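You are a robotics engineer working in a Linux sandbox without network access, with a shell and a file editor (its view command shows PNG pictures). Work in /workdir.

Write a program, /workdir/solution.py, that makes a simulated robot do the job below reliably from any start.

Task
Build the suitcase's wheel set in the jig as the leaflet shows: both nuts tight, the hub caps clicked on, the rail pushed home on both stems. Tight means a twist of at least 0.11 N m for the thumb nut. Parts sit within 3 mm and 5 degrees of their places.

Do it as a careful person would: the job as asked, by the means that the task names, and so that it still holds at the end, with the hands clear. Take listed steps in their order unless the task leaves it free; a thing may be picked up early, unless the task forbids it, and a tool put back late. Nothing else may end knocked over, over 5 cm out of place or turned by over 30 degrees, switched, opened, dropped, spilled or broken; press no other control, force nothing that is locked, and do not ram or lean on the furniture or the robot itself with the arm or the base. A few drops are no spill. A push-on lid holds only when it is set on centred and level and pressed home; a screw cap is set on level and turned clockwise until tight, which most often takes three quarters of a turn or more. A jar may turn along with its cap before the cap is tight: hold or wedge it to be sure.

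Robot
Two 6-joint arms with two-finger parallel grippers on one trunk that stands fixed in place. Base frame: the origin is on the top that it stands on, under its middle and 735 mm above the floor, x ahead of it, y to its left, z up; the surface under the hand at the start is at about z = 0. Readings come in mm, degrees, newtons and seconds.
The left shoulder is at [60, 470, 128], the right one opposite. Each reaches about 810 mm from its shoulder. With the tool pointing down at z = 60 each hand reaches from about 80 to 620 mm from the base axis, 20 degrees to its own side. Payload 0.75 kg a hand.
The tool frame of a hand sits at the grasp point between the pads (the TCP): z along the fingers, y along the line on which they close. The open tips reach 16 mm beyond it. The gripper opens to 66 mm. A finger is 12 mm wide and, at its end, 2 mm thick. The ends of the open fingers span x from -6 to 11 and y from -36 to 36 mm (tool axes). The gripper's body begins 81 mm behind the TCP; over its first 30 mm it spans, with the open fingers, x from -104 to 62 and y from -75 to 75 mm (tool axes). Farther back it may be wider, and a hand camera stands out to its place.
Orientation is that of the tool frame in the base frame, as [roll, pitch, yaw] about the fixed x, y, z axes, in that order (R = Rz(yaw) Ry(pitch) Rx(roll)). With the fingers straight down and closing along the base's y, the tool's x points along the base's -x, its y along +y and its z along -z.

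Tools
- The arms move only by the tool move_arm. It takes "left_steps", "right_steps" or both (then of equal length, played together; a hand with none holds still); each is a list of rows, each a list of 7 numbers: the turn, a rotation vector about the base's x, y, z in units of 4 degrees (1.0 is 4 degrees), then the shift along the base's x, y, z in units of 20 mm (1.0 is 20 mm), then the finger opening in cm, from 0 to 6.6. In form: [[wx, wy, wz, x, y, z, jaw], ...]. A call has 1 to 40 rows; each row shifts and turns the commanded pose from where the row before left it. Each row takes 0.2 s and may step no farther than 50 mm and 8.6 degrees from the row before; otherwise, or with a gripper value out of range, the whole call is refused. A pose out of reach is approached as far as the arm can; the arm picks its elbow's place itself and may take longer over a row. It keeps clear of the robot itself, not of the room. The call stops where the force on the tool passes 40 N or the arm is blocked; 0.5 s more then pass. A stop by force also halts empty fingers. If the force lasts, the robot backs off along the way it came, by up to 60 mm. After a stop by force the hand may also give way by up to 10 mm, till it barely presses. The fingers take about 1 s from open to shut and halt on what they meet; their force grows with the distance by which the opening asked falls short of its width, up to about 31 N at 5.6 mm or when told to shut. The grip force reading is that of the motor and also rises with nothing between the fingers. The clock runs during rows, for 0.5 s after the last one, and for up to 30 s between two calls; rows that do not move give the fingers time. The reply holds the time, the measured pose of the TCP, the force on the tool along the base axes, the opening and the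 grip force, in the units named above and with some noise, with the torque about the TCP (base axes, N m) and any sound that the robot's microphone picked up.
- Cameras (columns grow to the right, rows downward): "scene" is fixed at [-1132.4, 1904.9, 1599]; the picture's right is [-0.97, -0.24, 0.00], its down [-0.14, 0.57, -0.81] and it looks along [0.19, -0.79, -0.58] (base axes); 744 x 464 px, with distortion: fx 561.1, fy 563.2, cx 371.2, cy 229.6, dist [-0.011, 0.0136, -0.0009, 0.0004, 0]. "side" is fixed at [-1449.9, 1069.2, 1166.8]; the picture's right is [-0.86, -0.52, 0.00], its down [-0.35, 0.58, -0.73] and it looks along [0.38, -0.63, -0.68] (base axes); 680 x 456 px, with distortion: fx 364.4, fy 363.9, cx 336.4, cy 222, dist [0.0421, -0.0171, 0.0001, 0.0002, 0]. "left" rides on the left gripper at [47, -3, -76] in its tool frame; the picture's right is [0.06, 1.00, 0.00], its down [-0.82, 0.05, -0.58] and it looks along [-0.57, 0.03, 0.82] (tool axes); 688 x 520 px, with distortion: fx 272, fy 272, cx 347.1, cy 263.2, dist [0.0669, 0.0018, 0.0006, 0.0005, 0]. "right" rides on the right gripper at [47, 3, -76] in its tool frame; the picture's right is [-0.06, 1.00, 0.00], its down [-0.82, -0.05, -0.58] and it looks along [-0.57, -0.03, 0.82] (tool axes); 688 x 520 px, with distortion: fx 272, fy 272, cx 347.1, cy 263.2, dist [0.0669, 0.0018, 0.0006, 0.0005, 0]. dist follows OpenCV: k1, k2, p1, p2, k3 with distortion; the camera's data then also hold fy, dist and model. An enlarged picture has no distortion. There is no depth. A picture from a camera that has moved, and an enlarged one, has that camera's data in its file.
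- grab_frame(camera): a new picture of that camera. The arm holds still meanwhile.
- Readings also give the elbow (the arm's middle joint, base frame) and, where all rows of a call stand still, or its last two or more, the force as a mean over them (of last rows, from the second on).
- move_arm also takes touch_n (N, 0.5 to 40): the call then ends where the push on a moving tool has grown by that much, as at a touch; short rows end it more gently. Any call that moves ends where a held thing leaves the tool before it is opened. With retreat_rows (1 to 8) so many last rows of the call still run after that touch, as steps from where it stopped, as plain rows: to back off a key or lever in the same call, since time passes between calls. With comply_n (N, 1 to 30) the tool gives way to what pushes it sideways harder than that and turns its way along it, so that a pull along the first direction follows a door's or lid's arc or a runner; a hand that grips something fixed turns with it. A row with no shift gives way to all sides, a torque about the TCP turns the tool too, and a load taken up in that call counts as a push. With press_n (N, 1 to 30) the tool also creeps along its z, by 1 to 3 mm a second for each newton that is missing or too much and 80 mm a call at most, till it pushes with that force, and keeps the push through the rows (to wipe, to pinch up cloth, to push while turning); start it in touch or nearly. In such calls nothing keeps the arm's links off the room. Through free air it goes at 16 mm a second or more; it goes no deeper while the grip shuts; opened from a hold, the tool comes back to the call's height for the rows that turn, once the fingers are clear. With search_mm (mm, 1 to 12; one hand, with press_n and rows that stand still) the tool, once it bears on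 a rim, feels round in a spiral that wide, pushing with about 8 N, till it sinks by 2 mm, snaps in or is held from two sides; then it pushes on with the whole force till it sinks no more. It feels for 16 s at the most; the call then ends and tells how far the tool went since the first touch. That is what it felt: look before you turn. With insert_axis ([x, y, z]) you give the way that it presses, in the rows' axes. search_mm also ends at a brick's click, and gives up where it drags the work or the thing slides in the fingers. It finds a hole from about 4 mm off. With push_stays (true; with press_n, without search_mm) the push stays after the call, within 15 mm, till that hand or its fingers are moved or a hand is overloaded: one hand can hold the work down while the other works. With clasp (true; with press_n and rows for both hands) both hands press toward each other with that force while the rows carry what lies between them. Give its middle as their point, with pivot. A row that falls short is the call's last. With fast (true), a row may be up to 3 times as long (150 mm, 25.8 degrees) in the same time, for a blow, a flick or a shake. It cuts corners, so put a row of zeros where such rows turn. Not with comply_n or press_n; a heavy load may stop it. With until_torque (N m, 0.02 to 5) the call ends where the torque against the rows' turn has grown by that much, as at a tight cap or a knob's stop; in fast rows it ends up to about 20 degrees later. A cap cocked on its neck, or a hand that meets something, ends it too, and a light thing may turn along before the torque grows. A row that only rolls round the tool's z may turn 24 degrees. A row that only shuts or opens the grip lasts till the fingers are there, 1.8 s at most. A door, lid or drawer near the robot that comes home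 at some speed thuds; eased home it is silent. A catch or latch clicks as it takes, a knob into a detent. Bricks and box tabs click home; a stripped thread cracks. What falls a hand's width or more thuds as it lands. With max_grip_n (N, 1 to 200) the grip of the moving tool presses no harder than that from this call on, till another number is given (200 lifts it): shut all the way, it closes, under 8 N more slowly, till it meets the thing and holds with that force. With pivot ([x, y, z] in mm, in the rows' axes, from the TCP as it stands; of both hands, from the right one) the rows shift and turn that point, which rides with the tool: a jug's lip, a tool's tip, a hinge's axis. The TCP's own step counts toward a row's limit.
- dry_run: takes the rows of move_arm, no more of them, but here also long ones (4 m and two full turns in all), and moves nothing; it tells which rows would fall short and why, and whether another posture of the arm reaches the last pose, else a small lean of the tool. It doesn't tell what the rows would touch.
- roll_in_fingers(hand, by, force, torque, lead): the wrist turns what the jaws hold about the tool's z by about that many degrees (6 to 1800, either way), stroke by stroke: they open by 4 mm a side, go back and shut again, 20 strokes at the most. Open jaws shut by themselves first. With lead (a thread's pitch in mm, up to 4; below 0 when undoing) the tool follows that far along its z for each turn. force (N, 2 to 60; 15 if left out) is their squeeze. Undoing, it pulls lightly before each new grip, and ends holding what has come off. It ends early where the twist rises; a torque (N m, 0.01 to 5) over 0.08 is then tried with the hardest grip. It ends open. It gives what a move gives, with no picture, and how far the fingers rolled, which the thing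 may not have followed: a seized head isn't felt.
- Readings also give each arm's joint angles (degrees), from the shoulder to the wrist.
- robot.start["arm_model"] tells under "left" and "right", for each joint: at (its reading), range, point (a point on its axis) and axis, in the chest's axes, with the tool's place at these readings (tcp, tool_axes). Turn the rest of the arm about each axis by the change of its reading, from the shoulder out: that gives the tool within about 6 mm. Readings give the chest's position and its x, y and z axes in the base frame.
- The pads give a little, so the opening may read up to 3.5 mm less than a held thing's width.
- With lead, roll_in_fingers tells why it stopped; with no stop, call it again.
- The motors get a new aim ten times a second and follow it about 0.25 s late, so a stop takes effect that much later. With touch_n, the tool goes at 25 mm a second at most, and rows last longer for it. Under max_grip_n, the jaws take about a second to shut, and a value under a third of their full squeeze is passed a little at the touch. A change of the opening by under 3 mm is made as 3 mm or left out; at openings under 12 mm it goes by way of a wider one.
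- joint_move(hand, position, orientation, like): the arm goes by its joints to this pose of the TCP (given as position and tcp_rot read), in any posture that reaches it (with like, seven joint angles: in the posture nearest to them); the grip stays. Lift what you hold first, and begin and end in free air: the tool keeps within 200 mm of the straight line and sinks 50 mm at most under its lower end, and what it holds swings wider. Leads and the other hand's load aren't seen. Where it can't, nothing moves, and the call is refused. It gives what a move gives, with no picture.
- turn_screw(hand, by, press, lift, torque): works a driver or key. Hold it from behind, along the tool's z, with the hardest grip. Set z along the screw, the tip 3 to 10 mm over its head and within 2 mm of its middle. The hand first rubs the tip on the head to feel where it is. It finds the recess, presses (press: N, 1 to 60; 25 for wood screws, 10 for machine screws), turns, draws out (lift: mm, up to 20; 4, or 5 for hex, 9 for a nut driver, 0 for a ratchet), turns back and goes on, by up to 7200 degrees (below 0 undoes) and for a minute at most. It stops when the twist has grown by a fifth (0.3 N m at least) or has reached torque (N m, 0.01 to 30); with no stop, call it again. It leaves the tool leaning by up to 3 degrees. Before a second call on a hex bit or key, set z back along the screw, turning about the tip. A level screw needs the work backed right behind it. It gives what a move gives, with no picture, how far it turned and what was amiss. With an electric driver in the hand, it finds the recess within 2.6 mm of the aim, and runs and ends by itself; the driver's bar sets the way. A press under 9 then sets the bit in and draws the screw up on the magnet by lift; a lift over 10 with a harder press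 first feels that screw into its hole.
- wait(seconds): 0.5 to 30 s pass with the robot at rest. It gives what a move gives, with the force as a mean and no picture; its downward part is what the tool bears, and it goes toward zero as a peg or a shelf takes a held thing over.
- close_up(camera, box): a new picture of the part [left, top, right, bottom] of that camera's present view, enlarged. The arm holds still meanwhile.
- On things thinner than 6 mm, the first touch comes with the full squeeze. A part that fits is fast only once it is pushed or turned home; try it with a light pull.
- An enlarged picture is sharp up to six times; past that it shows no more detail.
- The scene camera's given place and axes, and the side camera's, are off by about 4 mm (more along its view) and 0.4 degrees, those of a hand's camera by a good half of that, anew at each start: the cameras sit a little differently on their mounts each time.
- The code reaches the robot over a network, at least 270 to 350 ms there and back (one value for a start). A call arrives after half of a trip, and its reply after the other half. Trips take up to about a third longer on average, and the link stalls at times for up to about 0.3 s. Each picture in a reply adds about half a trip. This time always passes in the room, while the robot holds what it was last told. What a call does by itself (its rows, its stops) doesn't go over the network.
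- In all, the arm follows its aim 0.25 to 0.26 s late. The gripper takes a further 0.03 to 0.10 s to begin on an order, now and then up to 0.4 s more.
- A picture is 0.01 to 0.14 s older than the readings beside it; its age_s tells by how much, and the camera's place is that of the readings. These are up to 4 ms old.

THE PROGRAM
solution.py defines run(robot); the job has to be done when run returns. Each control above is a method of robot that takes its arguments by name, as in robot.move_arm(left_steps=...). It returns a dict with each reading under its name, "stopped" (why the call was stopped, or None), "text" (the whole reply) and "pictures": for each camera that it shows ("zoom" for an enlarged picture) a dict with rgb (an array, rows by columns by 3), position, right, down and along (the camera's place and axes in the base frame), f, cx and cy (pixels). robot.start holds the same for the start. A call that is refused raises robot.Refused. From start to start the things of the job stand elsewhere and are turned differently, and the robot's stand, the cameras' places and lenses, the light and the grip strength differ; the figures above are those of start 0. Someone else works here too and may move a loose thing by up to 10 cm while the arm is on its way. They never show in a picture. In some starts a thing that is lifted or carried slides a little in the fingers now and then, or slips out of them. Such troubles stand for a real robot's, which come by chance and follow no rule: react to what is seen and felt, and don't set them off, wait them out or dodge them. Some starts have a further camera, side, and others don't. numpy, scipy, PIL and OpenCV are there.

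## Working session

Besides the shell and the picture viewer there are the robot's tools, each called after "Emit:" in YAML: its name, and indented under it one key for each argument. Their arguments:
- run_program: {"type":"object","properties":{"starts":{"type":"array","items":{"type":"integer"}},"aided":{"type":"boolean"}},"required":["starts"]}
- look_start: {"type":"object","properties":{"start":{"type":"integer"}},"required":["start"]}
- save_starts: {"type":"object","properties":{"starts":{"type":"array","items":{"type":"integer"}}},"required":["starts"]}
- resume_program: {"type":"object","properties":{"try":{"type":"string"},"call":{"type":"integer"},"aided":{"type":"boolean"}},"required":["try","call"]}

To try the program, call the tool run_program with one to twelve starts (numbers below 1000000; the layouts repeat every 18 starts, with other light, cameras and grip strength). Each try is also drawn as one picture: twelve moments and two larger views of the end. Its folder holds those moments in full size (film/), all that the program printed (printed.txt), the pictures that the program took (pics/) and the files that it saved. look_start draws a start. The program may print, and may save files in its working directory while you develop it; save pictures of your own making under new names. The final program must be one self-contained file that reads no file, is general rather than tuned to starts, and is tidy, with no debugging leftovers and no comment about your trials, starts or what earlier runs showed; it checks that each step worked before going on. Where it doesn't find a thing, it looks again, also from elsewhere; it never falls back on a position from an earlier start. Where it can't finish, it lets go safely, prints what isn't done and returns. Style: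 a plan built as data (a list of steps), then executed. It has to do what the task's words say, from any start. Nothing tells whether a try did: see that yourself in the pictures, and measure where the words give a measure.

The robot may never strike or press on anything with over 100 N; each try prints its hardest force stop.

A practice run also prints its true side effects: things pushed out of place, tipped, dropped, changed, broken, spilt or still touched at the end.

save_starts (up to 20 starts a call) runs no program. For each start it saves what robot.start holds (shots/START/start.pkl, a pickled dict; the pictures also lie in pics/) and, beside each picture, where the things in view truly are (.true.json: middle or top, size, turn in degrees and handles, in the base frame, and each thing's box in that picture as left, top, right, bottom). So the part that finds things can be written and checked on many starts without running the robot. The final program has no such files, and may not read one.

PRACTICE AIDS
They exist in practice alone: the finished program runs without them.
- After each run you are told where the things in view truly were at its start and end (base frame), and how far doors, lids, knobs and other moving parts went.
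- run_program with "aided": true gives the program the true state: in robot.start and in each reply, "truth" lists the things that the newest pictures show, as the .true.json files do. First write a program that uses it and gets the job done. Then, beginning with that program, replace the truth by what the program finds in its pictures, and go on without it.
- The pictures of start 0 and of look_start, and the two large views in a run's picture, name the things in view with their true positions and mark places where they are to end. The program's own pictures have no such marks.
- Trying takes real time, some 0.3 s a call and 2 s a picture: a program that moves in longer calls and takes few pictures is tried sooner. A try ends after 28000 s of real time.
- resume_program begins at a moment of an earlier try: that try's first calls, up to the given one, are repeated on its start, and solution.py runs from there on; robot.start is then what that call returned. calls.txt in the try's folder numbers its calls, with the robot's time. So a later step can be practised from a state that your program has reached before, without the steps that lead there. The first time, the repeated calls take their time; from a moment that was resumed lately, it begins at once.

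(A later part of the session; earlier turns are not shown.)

View /workdir/v/a.png

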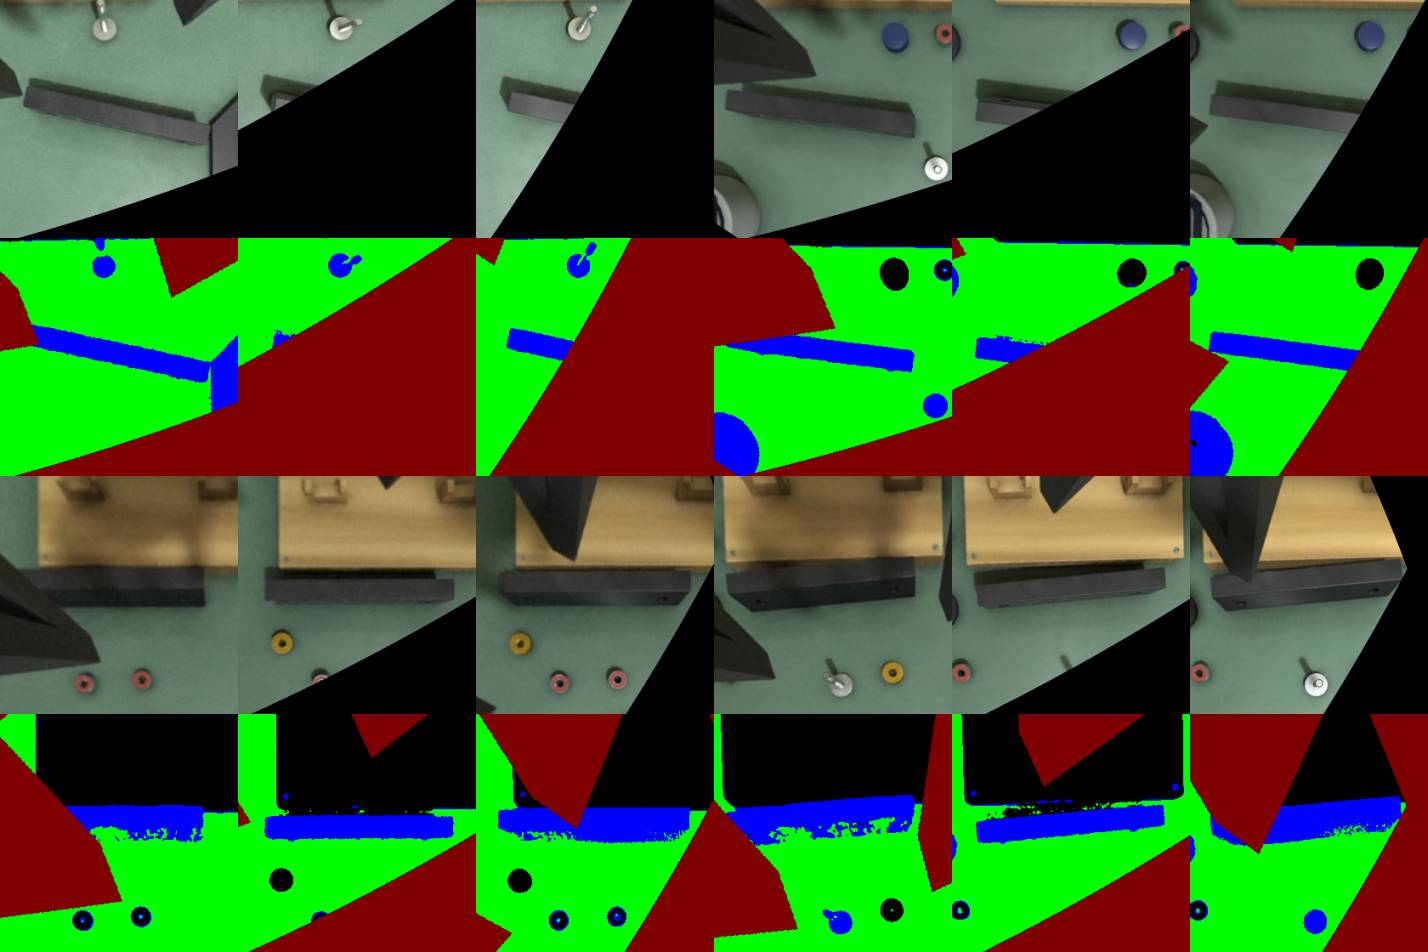

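```bash
cd /workdir; ls; wc -l m/*.py; cat mk.py; cat m/a_kin.py
```

```text
an1.py
cal1.py
cal2.py
cal3.py
cal4.py
cal5.py
cal6.py
col0.py
cov.py
cv1.py
cv2_.py
cv3.py
cv4.py
cv5.py
fr1.py
fr2.py
fr3.py
fr4.py
kin0.py
lay.py
m
mk.py
pics
rect.py
runs
shots
solution.py
src
start0
tile.py
v
x
   98 m/a_kin.py
  255 m/b_vis.py
  245 m/c_arm.py
  169 m/d_world.py
  388 m/e_job.py
   64 m/z_dev.py
 1219 total
import sys
s=''.join(open(f'm/{f}.py').read() for f in ('a_kin','b_vis','c_arm','d_world','e_job'))
if 'final' not in sys.argv:
    cfg={k:(int(v) if v.isdigit() else v) for k,v in (a.split('=') for a in sys.argv[1:])}
    s+=open('m/z_dev.py').read().replace('@CFG@',repr(cfg))
open('solution.py','w').write(s); compile(s,'solution.py','exec')
"""Build the suitcase's wheel set in its jig.

Both hands first survey the table and calibrate themselves on the round parts that they see.
The left hand ferries what the right one cannot reach; the right hand does the building.
Lengths are in mm and angles in degrees, in the base frame.
"""
from dataclasses import dataclass

import cv2
import numpy as np
from scipy import ndimage
from scipy.optimize import least_squares
from scipy.spatial.transform import Rotation

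# ---------------------------------------------------------------- kinematics
# A pose is [x, y, z, yaw, lean about x, lean about y] of the TCP; without lean the tool points down.

SHOULDERS = {"left": np.array([60.0, 470.0, 128.0]), "right": np.array([60.0, -470.0, 128.0])}
UPPER_ARM, FOREARM, HAND, ELBOW_OFFSET = 305.9, 300.0, 199.75, 11.235
JOINT_LIMITS = np.array([[-170, -100, 6, -170, 8, -168], [170, 67, 172, 170, 122, 168]])
DOWN = np.diag([-1.0, 1.0, -1.0])


def about(axis, angle):
    """Rotation matrices about the axis 1 (y) or 2 (z)."""
    c, s = np.cos(np.radians(angle)), np.sin(np.radians(angle))
    i, j = (axis + 1) % 3, (axis + 2) % 3
    matrix = np.zeros(np.shape(angle) + (3, 3))
    matrix[..., axis, axis], matrix[..., i, i], matrix[..., j, j] = 1, c, c
    matrix[..., i, j], matrix[..., j, i] = -s, s
    return matrix


def rotation(vector):
    return Rotation.from_rotvec(vector, degrees=True).as_matrix()


def unit(angle):
    """Level unit vectors at these headings."""
    a = np.radians(angle)
    return np.stack([np.cos(a), np.sin(a), np.zeros_like(a)], -1)


def heading(vector):
    return np.degrees(np.arctan2(vector[1], vector[0]))


def wrap(angle, period=360):
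    return (angle + period / 2) % period - period / 2


def apart(a, b):
    """Level distance between points."""
    return np.linalg.norm(np.asarray(a)[..., :2] - np.asarray(b)[..., :2], axis=-1)


def make_pose(point, yaw=0.0, lean=(0.0, 0.0)):
    return np.array([*point, yaw, *lean], float)


def at_height(pose, z):
    return np.array([*pose[:2], z, *pose[3:]], float)


def axes_of(pose):
    return rotation([pose[4], pose[5], 0]) @ about(2, pose[3]) @ DOWN


def pose_of(point, axes, near_yaw):
    normal = np.cross([0, 0, -1], axes[:, 2])
    lean = normal / max(np.linalg.norm(normal), 1e-9) * np.degrees(np.arccos(np.clip(-axes[2, 2], -1, 1)))
    yaw = heading((rotation(-lean) @ axes @ DOWN)[:, 0])
    return make_pose(point, near_yaw + wrap(yaw - near_yaw), lean[:2])


def forward(side, joints):
    """The TCP's place and axes for one set of joint angles, or for many."""
    q = np.moveaxis(joints, -1, 0)
    waist = about(2, q[0])
    forearm = waist @ about(1, q[1] + q[2])
    axes = forearm @ about(2, q[3]) @ about(1, q[4]) @ about(2, q[5])
    elbow = SHOULDERS[side] + UPPER_ARM * (waist @ about(1, q[1] + ELBOW_OFFSET))[..., 2]
    return elbow + FOREARM * forearm[..., 2] + HAND * axes[..., 2], axes


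def inverse(side, point, axes):
    """Joint angles with the elbow up; out of reach, the arm is stretched toward the point."""
    wrist = point - HAND * axes[:, 2] - SHOULDERS[side]
    span = min(np.linalg.norm(wrist), UPPER_ARM + FOREARM - 0.01)
    slope = np.degrees(np.arctan2(np.hypot(*wrist[:2]), wrist[2]))
    upper = np.degrees(np.arccos((UPPER_ARM**2 + span**2 - FOREARM**2) / (2 * UPPER_ARM * span)))
    lower = np.degrees(np.arccos((FOREARM**2 + span**2 - UPPER_ARM**2) / (2 * FOREARM * span)))
    waist, shoulder = heading(wrist), slope - upper - ELBOW_OFFSET
    m = (about(2, waist) @ about(1, slope + lower)).T @ axes
    return np.array([waist, shoulder, slope + lower - shoulder, heading(m[:, 2]),
                     np.degrees(np.arccos(np.clip(m[2, 2], -1, 1))), heading([-m[2, 0], m[2, 1]])])
```

```bash
cd /workdir; cat m/c_arm.py
```

```text
# ---------------------------------------------------------------- the arms

CAMERA_PLACES = {"left": np.array([47.0, -2.8, -75.8]), "right": np.array([47.0, 2.8, -75.8])}
CAMERA_AXES = {side: Rotation.from_euler("xyz", [-35.1, 0, turn], degrees=True).as_matrix()
               for side, turn in (("left", 86.56), ("right", 93.44))}
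FULL_OPENING = 66.0


class Arm:
    """One soft arm, driven in true poses.

    A joint truly stands at its reading plus a constant offset, and trails its command by a lag
    that depends on the way it last turned. Every command is sent ahead by that lag.
    """

    def __init__(self, robot, side):
        self.robot, self.side = robot, side
        self.errors = np.zeros(11)  # six joint offsets, then the camera's shift and tilt on its mount
        self.skew = (np.zeros(3), np.eye(3))  # how the pictures' data differ from the readings
        self.lags = {1: np.array([0.15, -0.1, 0.1, 0.15, 0.25, 0.2]),
                     -1: np.array([-0.15, -2.28, -0.95, -0.15, -0.25, -0.2])}
        self.cast = np.zeros(2)
        self.ways = np.zeros(6)
        self.opening, self.lost = FULL_OPENING, True
        self.read(robot.start)
        self.command, self.goal = self.joints.copy(), self.pose

    def read(self, reply):
        self.reply = reply
        axes = Rotation.from_euler("xyz", reply[self.side + "_tcp_rot"], degrees=True).as_matrix()
        self.reading = (np.array(reply[self.side + "_position"], float), axes)
        self.joints = inverse(self.side, *self.reading)
        self.gap = reply[self.side + "_finger_gap"]

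    @property
    def pose(self):
        q = self.joints + self.errors[:6]
        return pose_of(*forward(self.side, q), q[0] - q[5])

    def joints_for(self, pose):
        return inverse(self.side, pose[:3], axes_of(pose)) - self.errors[:6]

    def reaches(self, pose, elbow=24):
        q = self.joints_for(pose)
        within = np.all(q > JOINT_LIMITS[0]) and np.all(q < JOINT_LIMITS[1])
        return bool(within and q[2] > elbow and abs(q[0] - pose[3]) < JOINT_LIMITS[1, 5])

    def bearing_to(self, point):
        return heading(np.asarray(point)[:2] - SHOULDERS[self.side][:2])

    def lag(self, joints, ways):
        """The lag of joints that turn these ways; lifting, the shoulder's grows with the reach."""
        lag = np.where(ways > 0, self.lags[1], self.lags[-1])
        if ways[1] < 0:
            lag[1] *= self.leverage(joints)
        return lag

    @staticmethod
    def leverage(joints):
        reach = UPPER_ARM * np.sin(np.radians(joints[1] + ELBOW_OFFSET)) + FOREARM * np.sin(np.radians(joints[1] + joints[2]))
        return 0.45 + 0.55 * reach / 450

    def rows(self, commands, longest=49.0, widest=8.5):
        """Rows that lead from the present command through these."""
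        rows, (point, axes) = [], forward(self.side, self.command)
        for command in commands:
            new_point, new_axes = forward(self.side, command)
            shift = new_point - point
            turn = Rotation.from_matrix(new_axes @ axes.T).as_rotvec(degrees=True)
            n = int(max(np.linalg.norm(shift) / longest, np.linalg.norm(turn) / widest)) + 1
            rows += [[*(turn / n / 4).tolist(), *(shift / n / 20).tolist(), self.opening / 10]] * n
            point, axes = new_point, new_axes
        return rows

    def send(self, commands, **options):
        """Play joint commands; False if they were cut short."""
        rows = self.rows(commands)
        for first in range(0, len(rows), 40):
            self.read(self.robot.move_arm(**{self.side + "_steps": rows[first:first + 40]}, **options))
            if self.reply["stopped"] or "out of reach" in self.reply["text"]:
                self.forget()
                return False
        self.command = commands[-1].copy()
        return True

    def forget(self):
        """The command is no longer known: take it to be the reading until the next restart."""
        self.command, self.ways, self.goal, self.lost = self.joints.copy(), np.zeros(6), self.pose, True

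    def restart(self, pose):
        """Go to a nearby pose in free air by an absolute command."""
        goal = self.joints_for(pose)
        ways = np.where(goal > self.joints, 1, -1)
        command = goal + self.lag(goal, ways)
        point, axes = forward(self.side, command)
        try:
            self.read(self.robot.joint_move(
                hand=self.side, position=point.tolist(), like=list(self.reply[self.side + "_joint angles"]),
                orientation=Rotation.from_matrix(axes).as_euler("xyz", degrees=True).tolist()))
        except self.robot.Refused:
            return
        self.command, self.ways, self.goal, self.lost = command, ways, pose, False

    def move(self, *poses, step=40.0, onward=False, rest=0, **options):
        """Follow straight lines, from where the hand is or, to keep up a push, onward from its last goal."""
        path = [self.goal if onward else self.pose]
        for pose in poses:
            change = pose - path[-1]
            n = int(max(np.linalg.norm(change[:3]) / step, np.linalg.norm(change[3:]) / min(8, step))) + 1
            path += [path[-1] + change * k / n for k in range(1, n + 1)]
        path.insert(-1, 0.25 * path[-2] + 0.75 * path[-1])
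        expected, commands = self.joints_for(path[0]), [self.command]
        for pose in path[1:]:
            goal = self.joints_for(pose)
            turning = abs(goal - expected) > 0.1
            ways = np.where(turning, np.sign(goal - expected), self.ways)
            if np.any((ways != self.ways)[1:3]):
                commands.append(np.where(ways != self.ways, expected + 0.8 * self.lag(goal, ways), commands[-1]))
            commands.append(np.where(turning, goal + self.lag(goal, ways), commands[-1]))
            expected, self.ways = np.where(turning, goal, expected), ways
        self.goal = path[-1]
        return self.send(commands[1:] + commands[-1:] * rest, **options)

    def permits(self, *poses):
        """Whether the robot's own body leaves room for these poses."""
        rows = self.rows([self.joints_for(pose) for pose in poses], 500, 60)
        return "short by" not in self.robot.dry_run(**{self.side + "_steps": rows})["text"]

    def relax(self):
        """Stop pushing: put every command in the middle of its joint's play."""
        self.ways, self.goal = np.zeros(6), self.pose
        self.send([self.joints + (self.lag(self.joints, np.ones(6)) + self.lag(self.joints, -np.ones(6))) / 2])

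    def carried(self, point, joints=None):
        """Where a point of the tool frame is."""
        tcp, axes = forward(self.side, (self.joints if joints is None else joints) + self.errors[:6])
        return tcp + axes @ point

    def raised(self, pose, lift):
        """The pose from which the shoulder alone lowers the hand by this much, into the given pose."""
        q = self.joints_for(pose) + self.errors[:6]
        q[1] -= np.degrees(lift / apart(pose, SHOULDERS[self.side]))
        return pose_of(*forward(self.side, q), pose[3])

    def steer(self, point, target, within=0.5):
        """Aim a point of the tool with the wrist, which has the finest steps, then lower it with the shoulder."""
        for attempt in range(8):
            here = self.carried(point)
            rates = np.column_stack([self.carried(point, self.joints + 0.1 * np.eye(6)[j]) - here for j in (1, 3, 4)]) * 10
            turns = np.linalg.solve(rates, target - here)
            astray = abs(turns) * np.linalg.norm(rates, axis=0) > within + 0.03 * attempt
            if attempt == 7 or not astray[1:].any():
                break
            command = self.command.copy()
            for j, turn in zip(np.array([3, 4])[astray[1:]], turns[1:][astray[1:]]):
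                self.ways[j] = np.sign(turn)
                command[j] = self.joints[j] + turn + self.lags[np.sign(turn)][j]
            if not self.send([command]):
                return False
        reached, command = self.joints.copy(), self.command.copy()
        reached[1] += turns[0]
        command[1], self.ways[1] = reached[1] + self.lags[1][1], 1
        self.goal = pose_of(*forward(self.side, reached + self.errors[:6]), self.goal[3])
        return self.send([self.command + (command - self.command) * k / 3 for k in (1, 2, 3)])

    def grip(self, opening, **options):
        self.opening = min(opening, FULL_OPENING)
        self.send([self.command] * 2, **options)
        return self.gap

    def cameras(self, joints, errors):
        """The true place and axes of the hand's camera."""
        point, axes = forward(self.side, joints + errors[:6])
        return point + axes @ (CAMERA_PLACES[self.side] + errors[6:9]), axes @ rotation([*errors[9:], 0]) @ CAMERA_AXES[self.side]

    def joints_in(self, picture):
        """The joint readings at the moment of a picture, from the camera's data."""
        u, _, v = np.linalg.svd(camera_axes(picture))
        axes = self.skew[1].T @ u @ v @ CAMERA_AXES[self.side].T
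        return inverse(self.side, picture["position"] - self.skew[0] - axes @ CAMERA_PLACES[self.side], axes)

    def view_of(self, picture):
        return View(picture, self.cast, *self.cameras(self.joints_in(picture), self.errors))

    def picture(self):
        return self.robot.grab_frame(camera=self.side)["pictures"][self.side]

    def look(self):
        picture = self.picture()
        self.joints = self.joints_in(picture)
        return self.view_of(picture)

    def look_closely(self, point, radius):
        """An enlarged view of a level circle."""
        whole = View(self.robot.start["pictures"][self.side], self.cast, *self.cameras(self.joints, self.errors))
        pixels = whole.project(point + radius * unit(np.arange(0, 360, 30)))
        size = np.array(whole.rgb.shape[1::-1]) - 2
        half = size / 2 * np.clip(np.max(np.ptp(pixels, axis=0) / size), 0.17, 1)
        middle = np.clip((pixels.min(0) + pixels.max(0)) / 2, half, size - half)
        box = np.concatenate([middle - half, middle + half]).round().astype(int).tolist()
        picture = self.robot.close_up(camera=self.side, box=box)["pictures"]["zoom"]
        return self.view_of(picture)

    def calibrate(self, shots):
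        """Find the errors that make the landmarks in all (reading, picture) pairs fall together."""
        pictures = [picture for _, picture in shots]
        self.cast = colour_cast(pictures)
        turns = [camera_axes(p) @ (axes @ CAMERA_AXES[self.side]).T for (_, axes), p in shots]
        shifts = [p["position"] - point - axes @ CAMERA_PLACES[self.side] for (point, axes), p in shots]
        self.skew = (np.median(shifts, 0), Rotation.from_matrix(turns).mean().as_matrix())
        joints = np.array([self.joints_in(p) for p in pictures])
        doubt = np.array([1, 1, 1, 3, 3, 3, 3, 3, 3, 0.25, 0.25])
        for gates in ((45, 30, 20, 12, 6), (6, 3, 2)):
            marks = []
            for shot, picture in enumerate(pictures):
                plan = Plan.below(self.view_of(picture))
                marks += [(shot, k, fit.centre[2], *(fit.centre - plan.view.place) @ plan.view.axes)
                          for k, kind in enumerate(LANDMARKS) for fit in detect(plan, kind)]
            shot, kind, z, *rays = np.array(marks).reshape(-1, 6).T
            shot, rays = shot.astype(int), np.transpose(rays)
            ranges = np.linalg.norm(rays, axis=1)

            def landmarks(errors):
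                places, axes = self.cameras(joints, errors)
                ways = np.einsum("nij,nj->ni", axes[shot], rays)
                return (places[shot] + ways * ((z - places[shot, 2]) / ways[:, 2])[:, None])[:, :2]

            def misfit(errors):
                points = landmarks(errors)
                return np.concatenate([((points[i] - points[j]) * weights).ravel(), 0.15 * errors / doubt])

            for gate in gates:
                points = landmarks(self.errors)
                close = (apart(points[:, None], points[None]) < gate) & (kind[:, None] == kind)
                i, j = np.nonzero(np.triu(close, 1))
                weights = (300 / np.hypot(ranges[i], ranges[j]) / np.sqrt(close.sum(1)[i]))[:, None]
                self.errors = least_squares(misfit, self.errors, loss="soft_l1", f_scale=gate / 20).x
        paired = np.union1d(i, j)
        return kind[paired], landmarks(self.errors)[paired], np.median(abs(misfit(self.errors)))


def camera_axes(picture):
    return np.column_stack([picture[key] for key in ("right", "down", "along")])
```

```bash
cd /workdir; cat m/e_job.py; cat m/z_dev.py
```

```text
# ---------------------------------------------------------------- the job

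SURVEY = {
    "right": [(330, -430, 250, 15, -20, 20), (310, -430, 250, 0, -10, 20), (100, -250, 250, -15, 10, 10),
              (150, -200, 250, 15, -10, 20), (220, -90, 250, 15, 10, 20), (310, -90, 250, 135, -20, -20),
              (250, -200, 250, 105, -20, 0), (100, -330, 250, 105, -20, -10), (330, -420, 250, 105, -20, -20),
              (460, -310, 250, 120, -20, -20), (470, -180, 250, 120, -20, -20), (380, -130, 150, 120, -10, -15),
              (260, -120, 150, 90, 15, 0), (330, -60, 130, 10, 10, -15), (420, -240, 140, 60, 0, -20),
              (260, -240, 140, -30, 20, 20), (400, -340, 150, -60, -20, 0), (300, -330, 160, -100, 0, 15)],
    "left": [(260, 220, 250, -15, 0, 20), (210, 230, 250, -15, -10, 20), (240, 20, 250, 15, -10, 20),
             (310, 100, 250, 30, -10, 20), (370, 120, 250, 0, -10, 20), (410, 120, 250, 0, -20, 20),
             (470, 130, 250, 60, -20, -10), (350, 80, 150, 10, 0, -20), (260, 60, 140, 30, 15, 0),
             (200, 40, 130, -10, -15, -10), (240, 0, 150, -60, 0, 15), (330, 20, 150, -110, -15, 0),
             (330, 60, 130, -150, 0, -10)]}
PARKING = {"left": make_pose((280, 380, 300), -20), "right": make_pose((300, -420, 230), 10)}

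AXLE_FOOT = 12.0  # heights of each part's foot in the finished set
AXLE_TIP = AXLE_FOOT + AXLE.height
LOWER_WHEEL, LEG_SEAT, UPPER_WHEEL, WASHER_SEAT, NUT_SEAT, CAP_SEAT = 20.0, 33.0, 46.0, 59.0, 63.0, 63.0


class Setback(Exception):
    """Something went wrong that another try may put right."""


@dataclass
class Hold:
    """A thing in a hand."""
    thing: Thing
    foot: np.ndarray  # in the tool frame
    yaw: float  # the thing's turn less the tool's
    pitch: float  # the tool's lean about its y at which the thing is level

    def pose_for(self, foot, yaw):
        """The pose, at this turn of the tool, that puts the thing's foot there."""
        pose = make_pose(foot, yaw, self.pitch * unit(yaw - 90)[:2])
        pose[:3] -= axes_of(pose) @ self.foot
        return pose


class Job:
    def __init__(self, robot):
        self.robot = robot
        self.arms = {side: Arm(robot, side) for side in ("left", "right")}
        self.arm = self.arms["right"]
        self.busy = None

    def note(self, *words):
        pass

    # -- getting about

    def high(self, arm, pose, z=TRAVEL):
        """This pose at travelling height, drawn in toward the shoulder as far as need be."""
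        pose = at_height(pose, max(z, pose[2]))
        while arm.joints_for(pose)[2] < 28:
            pose[:3] -= 4 * unit(arm.bearing_to(pose))
        return pose

    def rise(self, arm):
        here = arm.pose
        if here[2] < TRAVEL - 10:
            clear = here + [*(-min(HOVER, TRAVEL - here[2]) * axes_of(here)[:, 2]), 0, 0, 0]
            arm.move(self.high(arm, clear, 0), self.high(arm, clear), step=25)
        if arm.lost:
            arm.restart(self.high(arm, arm.pose + [0, 0, 5, 0, 0, 0]))

    def travel(self, arm, pose):
        """Go to a pose over the top of everything, with the other arm out of the way."""
        if self.busy not in (arm, None):
            self.park(self.busy)
        self.busy = arm
        if apart(arm.pose, pose) > 12 or abs(arm.pose[3] - pose[3]) > 12 or arm.lost:
            self.rise(arm)
            arrived = arm.move(self.high(arm, pose), pose)
        else:
            arrived = arm.move(pose, step=25)
        if not arrived:
            raise Setback("the arm was stopped on its way")

    def park(self, arm):
        self.rise(arm)
        parking = PARKING[arm.side]
        over = self.high(arm, (arm.pose + parking) / 2, parking[2])
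        arm.move(self.high(arm, arm.pose, 220), over, parking)

    # -- the survey

    def survey(self):
        left = self.arms["left"]
        left.restart(self.high(left, left.pose, 300))
        left.move(PARKING["left"])
        pictures, marks = {}, {}
        for side in ("left", "right"):
            arm, shots = self.arms[side], []
            if side == "left":
                self.park(self.arms["right"])
            for pose in SURVEY[side]:
                self.travel(arm, np.array(pose, float))
                shots.append((arm.reading, arm.picture()))
            *marks[side], misfit = arm.calibrate(shots)
            pictures[side] = [picture for _, picture in shots]
            self.note("calibrated", side, len(marks[side][0]), misfit, arm.errors)
        self.align_arms(marks)
        plans = {side: [Plan.below(self.arms[side].view_of(p)) for p in pictures[side]] for side in pictures}
        jig = find_jig([fit for plan in plans["right"] for fit in detect(plan, SCREW)])
        if jig is None:
            raise Setback("the jig was not found")
        self.middle, self.yaw = jig
        self.stations = self.middle * [1, 1, 0] + POCKET_PLACES @ about(2, self.yaw).T
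        self.bench = Bench(plans["right"] + plans["left"])
        self.note("jig", self.middle, self.yaw, [(t.kind.name, *t.foot[:2].round().tolist()) for t in self.bench.things])

    def align_arms(self, marks):
        """Turn each arm's world about its shoulder until the landmarks that both saw fall together."""
        def swung(side, angle):
            shoulder = SHOULDERS[side][:2]
            return (marks[side][1] - shoulder) @ about(2, angle)[:2, :2].T + shoulder

        angles = np.zeros(2)
        for gate in (40, 15, 5):
            near = apart(swung("left", angles[0])[:, None], swung("right", angles[1])[None]) < gate
            i, j = np.nonzero(near & (marks["left"][0][:, None] == marks["right"][0]))
            angles = least_squares(lambda a: np.append(swung("left", a[0])[i] - swung("right", a[1])[j], 0.3 * a),
                                   angles, loss="soft_l1").x
        self.arms["left"].errors[0] += angles[0]
        self.arms["right"].errors[0] += angles[1]
        self.note("aligned", angles, len(i))

    # -- finding and taking loose parts

    def sight(self, view, thing):
        """Update a loose thing from a view; how far it has moved, or None if it does not show."""
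        kind = thing.kind
        others = [t for t in self.bench.things if t.kind is kind and t is not thing]
        plan = Plan.around(view, thing.foot, 150, thing.foot[2] + kind.face)
        fits = [f for f in detect(plan, kind) if all(apart(f.centre, t.foot) > 10 for t in others)
                and apart(f.centre, self.stations).min() > 30]
        if not fits:
            return None
        fit = min(fits, key=lambda f: apart(f.centre, thing.foot))
        moved = apart(fit.centre, thing.foot)
        thing.foot, thing.yaw = fit.centre - [0, 0, kind.face], fit.yaw
        self.note("sight", kind.name, thing.foot, moved, fit.growth, fit.share)
        return moved

    def choose_grasp(self, thing, upright):
        arms = [self.arm] if upright else self.arms.values()
        options = sorted((grasp[0] + (0.5 if arm is not self.busy else 0), arm.side, *grasp[1:])
                         for arm in arms for grasp in grasps(self.bench, arm, thing, upright))
        for cost, side, *grasp in options[:25]:
            arm, pose = self.arms[side], grasp_pose(thing, *grasp)
            if upright and cost > 6:
                break
            cramped = min(apart(pose, (0, 0)), apart(pose, SHOULDERS[side])) < 240
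            if not cramped or arm.permits(self.high(arm, arm.pose), self.high(arm, hover_over(pose)), hover_over(pose), pose):
                self.note("grasp", thing.kind.name, side, cost, np.array(grasp))
                return arm, grasp
        return None, None

    def pick(self, thing, upright=True):
        """Take a thing; None if the right hand cannot take it upright."""
        for _ in range(4):
            arm, grasp = self.choose_grasp(thing, upright)
            if arm is None:
                return None
            yaw = thing.yaw
            arm.opening = FULL_OPENING
            self.travel(arm, hover_over(grasp_pose(thing, *grasp)))
            moved = self.sight(arm.look(), thing)
            if moved is None:
                raise Setback(f"a {thing.kind.name} is not where it was")
            if moved < 10 and (thing.kind is not LEG or abs(wrap(thing.yaw - yaw)) < 8):
                if thing.kind is LEG:
                    grasp[0] += wrap(thing.yaw - yaw)
                return arm, self.close_on(arm, thing, grasp_pose(thing, *grasp))
        raise Setback(f"a {thing.kind.name} keeps moving")

    def close_on(self, arm, thing, pose):
        kind = thing.kind
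        arm.opening = opening_for(kind)
        back = -np.append(axes_of(pose)[:, 2], [0, 0, 0])
        arm.move(pose + (kind.height - kind.tips + 6) * back, step=20)
        arm.move(pose + 3 * back, step=12)
        arm.move(pose, step=6)
        self.note("at grasp", arm.pose - pose)
        if abs(arm.pose[2] - pose[2]) > 3.5:
            raise Setback(f"the fingers did not get down round the {kind.name}")
        arm.grip(0)
        self.note("gap", arm.gap, arm.pose - pose)
        if not -5 < arm.gap - kind.width < 2:
            raise Setback(f"the {kind.name} is not in the fingers")
        axes = axes_of(arm.pose)
        foot = (thing.foot - arm.pose[:3]) @ axes
        pitch = np.degrees(np.arcsin(-axes[2, 0]))
        hold = Hold(thing, foot * [1, 0, 1], thing.yaw - arm.pose[3], pitch)
        self.bench.things.remove(thing)
        self.check_hold(arm, hold)
        return hold

    def check_hold(self, arm, hold):
        """Measure where the thing sits in the fingers."""
        kind = hold.thing.kind
        if not -5 < arm.gap - kind.width < 2:
            raise Setback(f"the {kind.name} has slipped out")
        outline, colour, face = (BEARING.outline, RED, BEARING.face) if hold.thing.fitted else (kind.outline, kind.colour, kind.face)
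        guess = arm.carried(hold.foot) + [0, 0, face]
        view = arm.look_closely(guess, np.linalg.norm(outline.points, axis=1).max() + 8)
        fit = view.fit(outline, colour, guess, arm.pose[3] + hold.yaw, 3.0)
        self.note("hold", kind.name, hold.foot, fit and ((fit.centre - guess), fit.yaw - arm.pose[3] - hold.yaw, fit.growth, fit.share))
        if fit and fit.share > 0.35:
            hold.foot = (fit.centre - [0, 0, face] - arm.pose[:3]) @ axes_of(arm.pose)
            hold.yaw = fit.yaw - arm.pose[3]

    def let_go(self, arm, hold):
        arm.relax()
        arm.grip(hold.thing.kind.width + 12)

    def set_down(self, arm, hold):
        """Put a held thing on a free spot where the right hand can work on it upright."""
        thing, options = hold.thing, []
        spots = np.moveaxis(np.mgrid[120:520:12, -500:110:12, :1], 0, -1).reshape(-1, 3).astype(float)
        room, reach = self.bench.room(spots + [0, 0, 2]), apart(spots, SHOULDERS["right"])
        fine = (room > thing.kind.width / 2 + 8) & (reach > 260) & (reach < 530) & (apart(spots, (0, 0)) > 170)
        costs = apart(spots, arm.pose) / 300 - np.minimum(room, 60) / 15
        for spot, cost in sorted(zip(spots[fine].tolist(), costs[fine]), key=lambda option: option[1]):
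            for turn in (0, -25, 25, -50, 50, -90, 90, -140, 140):
                yaw = arm.bearing_to(spot) + turn + (180 if hold.pitch < -3 else 0)
                pose = hold.pose_for(spot, arm.bearing_to(spot) + wrap(yaw - arm.bearing_to(spot)))
                if arm.reaches(pose, 32) and arm.reaches(hover_over(pose), 28):
                    middles, radii = Thing(thing.kind, np.array(spot), yaw + hold.yaw).discs()
                    hand = pose[:3] + hand_points(opening_for(thing.kind)) @ axes_of(pose).T
                    tight = max(0, 14 - (self.bench.room(middles) - radii).min()) + max(0, 8 - self.bench.room(hand).min())
                    options.append((cost + tight + abs(turn) / 100, spot, pose.tolist()))
            if len(options) > 150:
                break
        if not options:
            raise Setback("there is no free spot")
        cost, spot, pose = min(options)
        pose = np.array(pose)
        self.note("set down", spot, cost, pose)
        self.travel(arm, hover_over(pose))
        if arm.gap < thing.kind.width - 5:
            raise Setback(f"the {thing.kind.name} has slipped out")
        arm.move(pose + [0, 0, 10, 0, 0, 0], step=20)
        arm.move(pose - [0, 0, 1.5, 0, 0, 0], step=5)
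        thing.foot, thing.yaw = arm.carried(hold.foot) * [1, 1, 0], arm.pose[3] + hold.yaw
        self.let_go(arm, hold)
        self.bench.things.append(thing)

    def bring_in(self, thing):
        """Ferry a thing to where the right hand can work on it upright."""
        taken = self.pick(thing, upright=False)
        if taken is None:
            raise Setback(f"a {thing.kind.name} is out of reach")
        self.set_down(*taken)

    def next_loose(self, kind):
        loose = [t for t in self.bench.things if t.kind is kind and t.foot[2] < BOARD_TOP + 2]
        if not loose:
            raise Setback(f"no {kind.name} was found")
        return min(loose, key=lambda t: (not t.fitted, apart(t.foot, SHOULDERS["right"])))

    def fetch(self, thing):
        """Take a thing upright in the right hand."""
        for _ in range(3):
            taken = self.pick(thing)
            if taken:
                return taken[1]
            self.bring_in(thing)
        raise Setback(f"a {thing.kind.name} cannot be taken")

    # -- putting parts together

    def engage(self, hold, place, rim, yaw, depth=5.0):
        """Lower the held thing onto a rim at this place, until it is a little way in."""
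        arm = self.arm
        target = np.array([*place[:2], rim - depth])
        self.travel(arm, hold.pose_for(target + [0, 0, depth + 25], yaw))
        self.check_hold(arm, hold)
        if hold.thing.kind is LEG:
            yaw += wrap(self.yaw - hold.yaw - yaw)
        arm.move(arm.raised(hold.pose_for(target, yaw), depth + 4), step=10)
        arm.steer(hold.foot, target)
        self.note("engaged", arm.carried(hold.foot) - target)
        return hold.pose_for(target, yaw)

    def sink(self, hold, pose, foot, push, step=10):
        """Go on down to this height of the foot and beyond it; how much too high the foot stays."""
        arm = self.arm
        lowered = at_height(pose, foot - (axes_of(pose) @ hold.foot)[2] - push)
        arm.move(lowered, step=step, onward=True, rest=2)
        excess = arm.carried(hold.foot)[2] - foot
        self.note("sunk", foot, push, excess, arm.pose - pose, arm.reply.get("right_mean force"), arm.gap)
        return excess

    def inspect(self, kind, place, foot, yaw=0.0, outline=None):
        """How far from this place a part shows, seen aslant so that a wrong height shifts it."""
        arm, centre = self.arm, np.array([*place[:2], foot + kind.face])
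        arm.opening = FULL_OPENING
        arm.move(make_pose((*arm.pose[:2], max(centre[2] + 35, AXLE_TIP + 30)), arm.pose[3]), step=20)
        view = arm.look_closely(centre, np.linalg.norm(kind.outline.points, axis=1).max() + 10)
        fit = view.fit(kind.outline, kind.colour, centre, yaw, 4.0)
        self.note("inspect", kind.name, fit and (fit.centre - centre, fit.yaw - yaw, fit.growth, fit.share), view.place - centre)
        return fit

    def seat_axle(self, station):
        arm, hold = self.arm, self.fetch(self.next_loose(AXLE))
        pose = self.engage(hold, self.stations[station], BOARD_TOP, self.yaw + 35, depth=2.0)
        for turn in range(10):
            pose[3] -= 7 * (turn > 0)
            if self.sink(hold, pose, AXLE_FOOT, 3, step=3) < 2.5:
                break
        self.sink(hold, pose, AXLE_FOOT, 5)
        self.let_go(arm, hold)
        fit = self.inspect(AXLE, self.stations[station], AXLE_FOOT)
        self.stations[station, :2] = fit.centre[:2]

    def press_bearing(self):
        arm, wheel = self.arm, self.next_loose(WHEEL)
        if self.choose_grasp(wheel, True)[0] is None:
            self.bring_in(wheel)
        hold = self.fetch(self.next_loose(BEARING))
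        yaw = self.choose_grasp(wheel, True)[1][0]
        self.travel(arm, make_pose(wheel.foot + [0, 0, 95], yaw))
        self.sight(arm.look(), wheel)
        pose = self.engage(hold, wheel.foot, WHEEL.height, yaw, depth=3.0)
        self.sink(hold, pose, 6, 8, step=4)
        self.let_go(arm, hold)
        arm.move(make_pose(wheel.foot + [0, 0, 42], yaw), step=10)
        arm.grip(13)
        for push in (0, 8, 16, 20):
            arm.move(make_pose(wheel.foot + [0, 0, BEARING.height + FINGERTIP - push], yaw), step=5, onward=push > 0, rest=2)
            self.note("pressed", push, arm.pose - make_pose(wheel.foot + [0, 0, BEARING.height + FINGERTIP], yaw), arm.reply.get("right_mean force"))
        arm.move(make_pose(wheel.foot + [0, 0, 45], yaw), step=10)
        wheel.fitted = True
        self.inspect(BEARING, wheel.foot, 0)

    def slide_on(self, kind, station, seat):
        arm, hold = self.arm, self.fetch(self.next_loose(kind))
        yaw = self.yaw
        if kind is LEG:
            yaw = 40 + wrap(self.yaw - hold.yaw - 40)
        pose = self.engage(hold, self.stations[station], AXLE_TIP, yaw)
        self.sink(hold, pose, AXLE_TIP - 10, 0, step=5)
        self.sink(hold, pose, seat, 4)
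        self.let_go(arm, hold)
        self.inspect(BEARING if kind is WHEEL else kind, self.stations[station], seat, self.yaw)

    def screw_nut(self, station):
        arm, hold = self.arm, self.fetch(self.next_loose(NUT))
        pose = self.engage(hold, self.stations[station], AXLE_TIP, self.yaw + 40, depth=3.0)
        self.sink(hold, pose, AXLE_TIP - 2, 4)
        for _ in range(4):
            arm.read(self.robot.roll_in_fingers(hand="right", by=1800, force=15, torque=0.2, lead=1.25))
            self.note("rolled", arm.pose, arm.gap)
            if "twist" in arm.reply["text"]:
                break
        arm.forget()
        arm.opening = arm.gap
        self.inspect(NUT, self.stations[station], NUT_SEAT)

    def click_cap(self, station):
        arm, hold = self.arm, self.fetch(self.next_loose(CAP))
        pose = self.engage(hold, self.stations[station], NUT_SEAT + NUT.height, self.yaw, depth=3.0)
        for push in (0, 8, 16):
            self.sink(hold, pose, CAP_SEAT, push, step=4)
        self.let_go(arm, hold)
        self.inspect(CAP, self.stations[station], CAP_SEAT)


BOTH = (0, 1)
PLAN = [("survey the bench", Job.survey, ())]
PLAN += [(f"axle {n + 1} in its pocket", Job.seat_axle, (n,)) for n in BOTH]
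for n in BOTH:
    PLAN += [(f"bearing {n + 1} in its wheel", Job.press_bearing, ()), (f"lower wheel {n + 1}", Job.slide_on, (WHEEL, n, LOWER_WHEEL))]
PLAN += [(f"leg {n + 1}", Job.slide_on, (LEG, n, LEG_SEAT)) for n in BOTH]
for n in BOTH:
    PLAN += [(f"bearing {n + 3} in its wheel", Job.press_bearing, ()), (f"upper wheel {n + 1}", Job.slide_on, (WHEEL, n, UPPER_WHEEL))]
PLAN += [(f"washer {n + 1}", Job.slide_on, (WASHER, n, WASHER_SEAT)) for n in BOTH]
PLAN += [(f"thumb nut {n + 1}", Job.screw_nut, (n,)) for n in BOTH]
PLAN += [(f"hub cap {n + 1}", Job.click_cap, (n,)) for n in BOTH]


def run(robot):
    job = Job(robot)
    for name, action, arguments in PLAN:
        action(job, *arguments)


# ---- development wrapper (not part of the final program)
import pickle, os, re, traceback, json, time
cv2.setNumThreads(1)
np.set_printoptions(precision=2, suppress=True, linewidth=200)
CFG = @CFG@
class Proxy:
    def __init__(s, robot): s._r, s.n, s.start, s.Refused, s.t = robot, 0, robot.start, robot.Refused, 0; s.log = open('log.txt', 'w', buffering=1); s.first = None
    def __getattr__(s, name):
        if name.startswith('_'): raise AttributeError(name)
        def call(**k):
            s.n += 1
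            try: r = getattr(s._r, name)(**k)
            except s.Refused as e: print(f'  !{s.n} {name} refused {e}', file=s.log); raise
            s.t = r.get('t', s.t)
            for l in r.get('text', '').split('\n'):
                if name not in ('grab_frame', 'close_up') and l and not re.match(r'(t:|left_|right_|chest|(left|right) joints allow|stops so far|truth)', l): print(f'  #{s.n} {name}: {l[:330]}', file=s.log)
            return r
        return call
def fmt(w):
    if isinstance(w, (tuple, list)): return '(' + ' '.join(fmt(x) for x in w) + ')'
    if isinstance(w, (float, np.floating)): return f'{w:.2f}'
    return re.sub(r'\s+', ' ', str(w))
Job.note = lambda s, *w: print(f'{s.robot.n}', *map(fmt, w), file=s.robot.log)
KN = {k.name: k for k in PARTS}
def save(job, i):
    st = dict(arms={s: {k: v for k, v in a.__dict__.items() if k not in ('robot', 'reply')} for s, a in job.arms.items()}, busy=job.busy and job.busy.side, n=job.robot.n, step=i)
    def plain(v):
        if isinstance(v, Thing): return ('THING', id(v), {**v.__dict__, 'kind': v.kind.name})
        if isinstance(v, Bench): return ('BENCH', plain(v.__dict__))
        if isinstance(v, dict): return {k: plain(x) for k, x in v.items()}
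        if isinstance(v, list): return [plain(x) for x in v]
        if isinstance(v, np.ndarray) and v.size > 1e5: return v.astype(np.float16)
        return v
    st['job'] = plain({k: v for k, v in job.__dict__.items() if k not in ('robot', 'arms', 'arm', 'busy')})
    st['pics'] = {s: {**p, 'rgb': p['rgb'] * 0} for s, p in job.robot.start['pictures'].items() if s in job.arms}
    import gzip; pickle.dump(st, gzip.open(f'state{i}.pkl.gz', 'wb', 1))
def restore(job, f):
    import gzip; st = pickle.load(gzip.open(f)); memo = {}
    def live(v):
        if isinstance(v, tuple) and v and isinstance(v[0], str) and v[0] == 'THING': return memo.setdefault(v[1], Thing(**{**v[2], 'kind': KN[v[2]['kind']]}))
        if isinstance(v, tuple) and v and isinstance(v[0], str) and v[0] == 'BENCH': b = Bench.__new__(Bench); b.__dict__.update(live(v[1])); return b
        if isinstance(v, dict): return {k: live(x) for k, x in v.items()}
        if isinstance(v, list): return [live(x) for x in v]
        if isinstance(v, np.ndarray) and v.dtype == np.float16: return v.astype(np.float32)
        return v
    job.__dict__.update(live(st['job'])); job.busy = job.arms.get(st['busy']); job.robot.n = st['n']
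    for s, a in job.arms.items(): a.__dict__.update(st['arms'][s])
    job.robot.start = {**job.robot.start, 'pictures': st['pics']}
    return st['step']
def run(robot):
    robot = Proxy(robot); job = Job(robot); first = 0
    if CFG.get('resume'): first = restore(job, '/workdir/' + CFG['resume'])
    try:
        for i, (name, action, arguments) in list(enumerate(PLAN))[first:CFG.get('last')]:
            if i:
                job.arm.read(robot.wait(seconds=0.5)) if i != first else None
                save(job, i)
            print(f'== {i} {name} (call {robot.n}, t {robot.t:.0f}, cpu {time.process_time():.0f})', file=robot.log)
            job.attempt(action, arguments) if hasattr(job, 'attempt') else action(job, *arguments)
        print('DONE'); print('DONE', file=robot.log)
    except Exception as e:
        print('FAILED', i, name, repr(e)); print('FAILED', traceback.format_exc()[-700:], file=robot.log)
```

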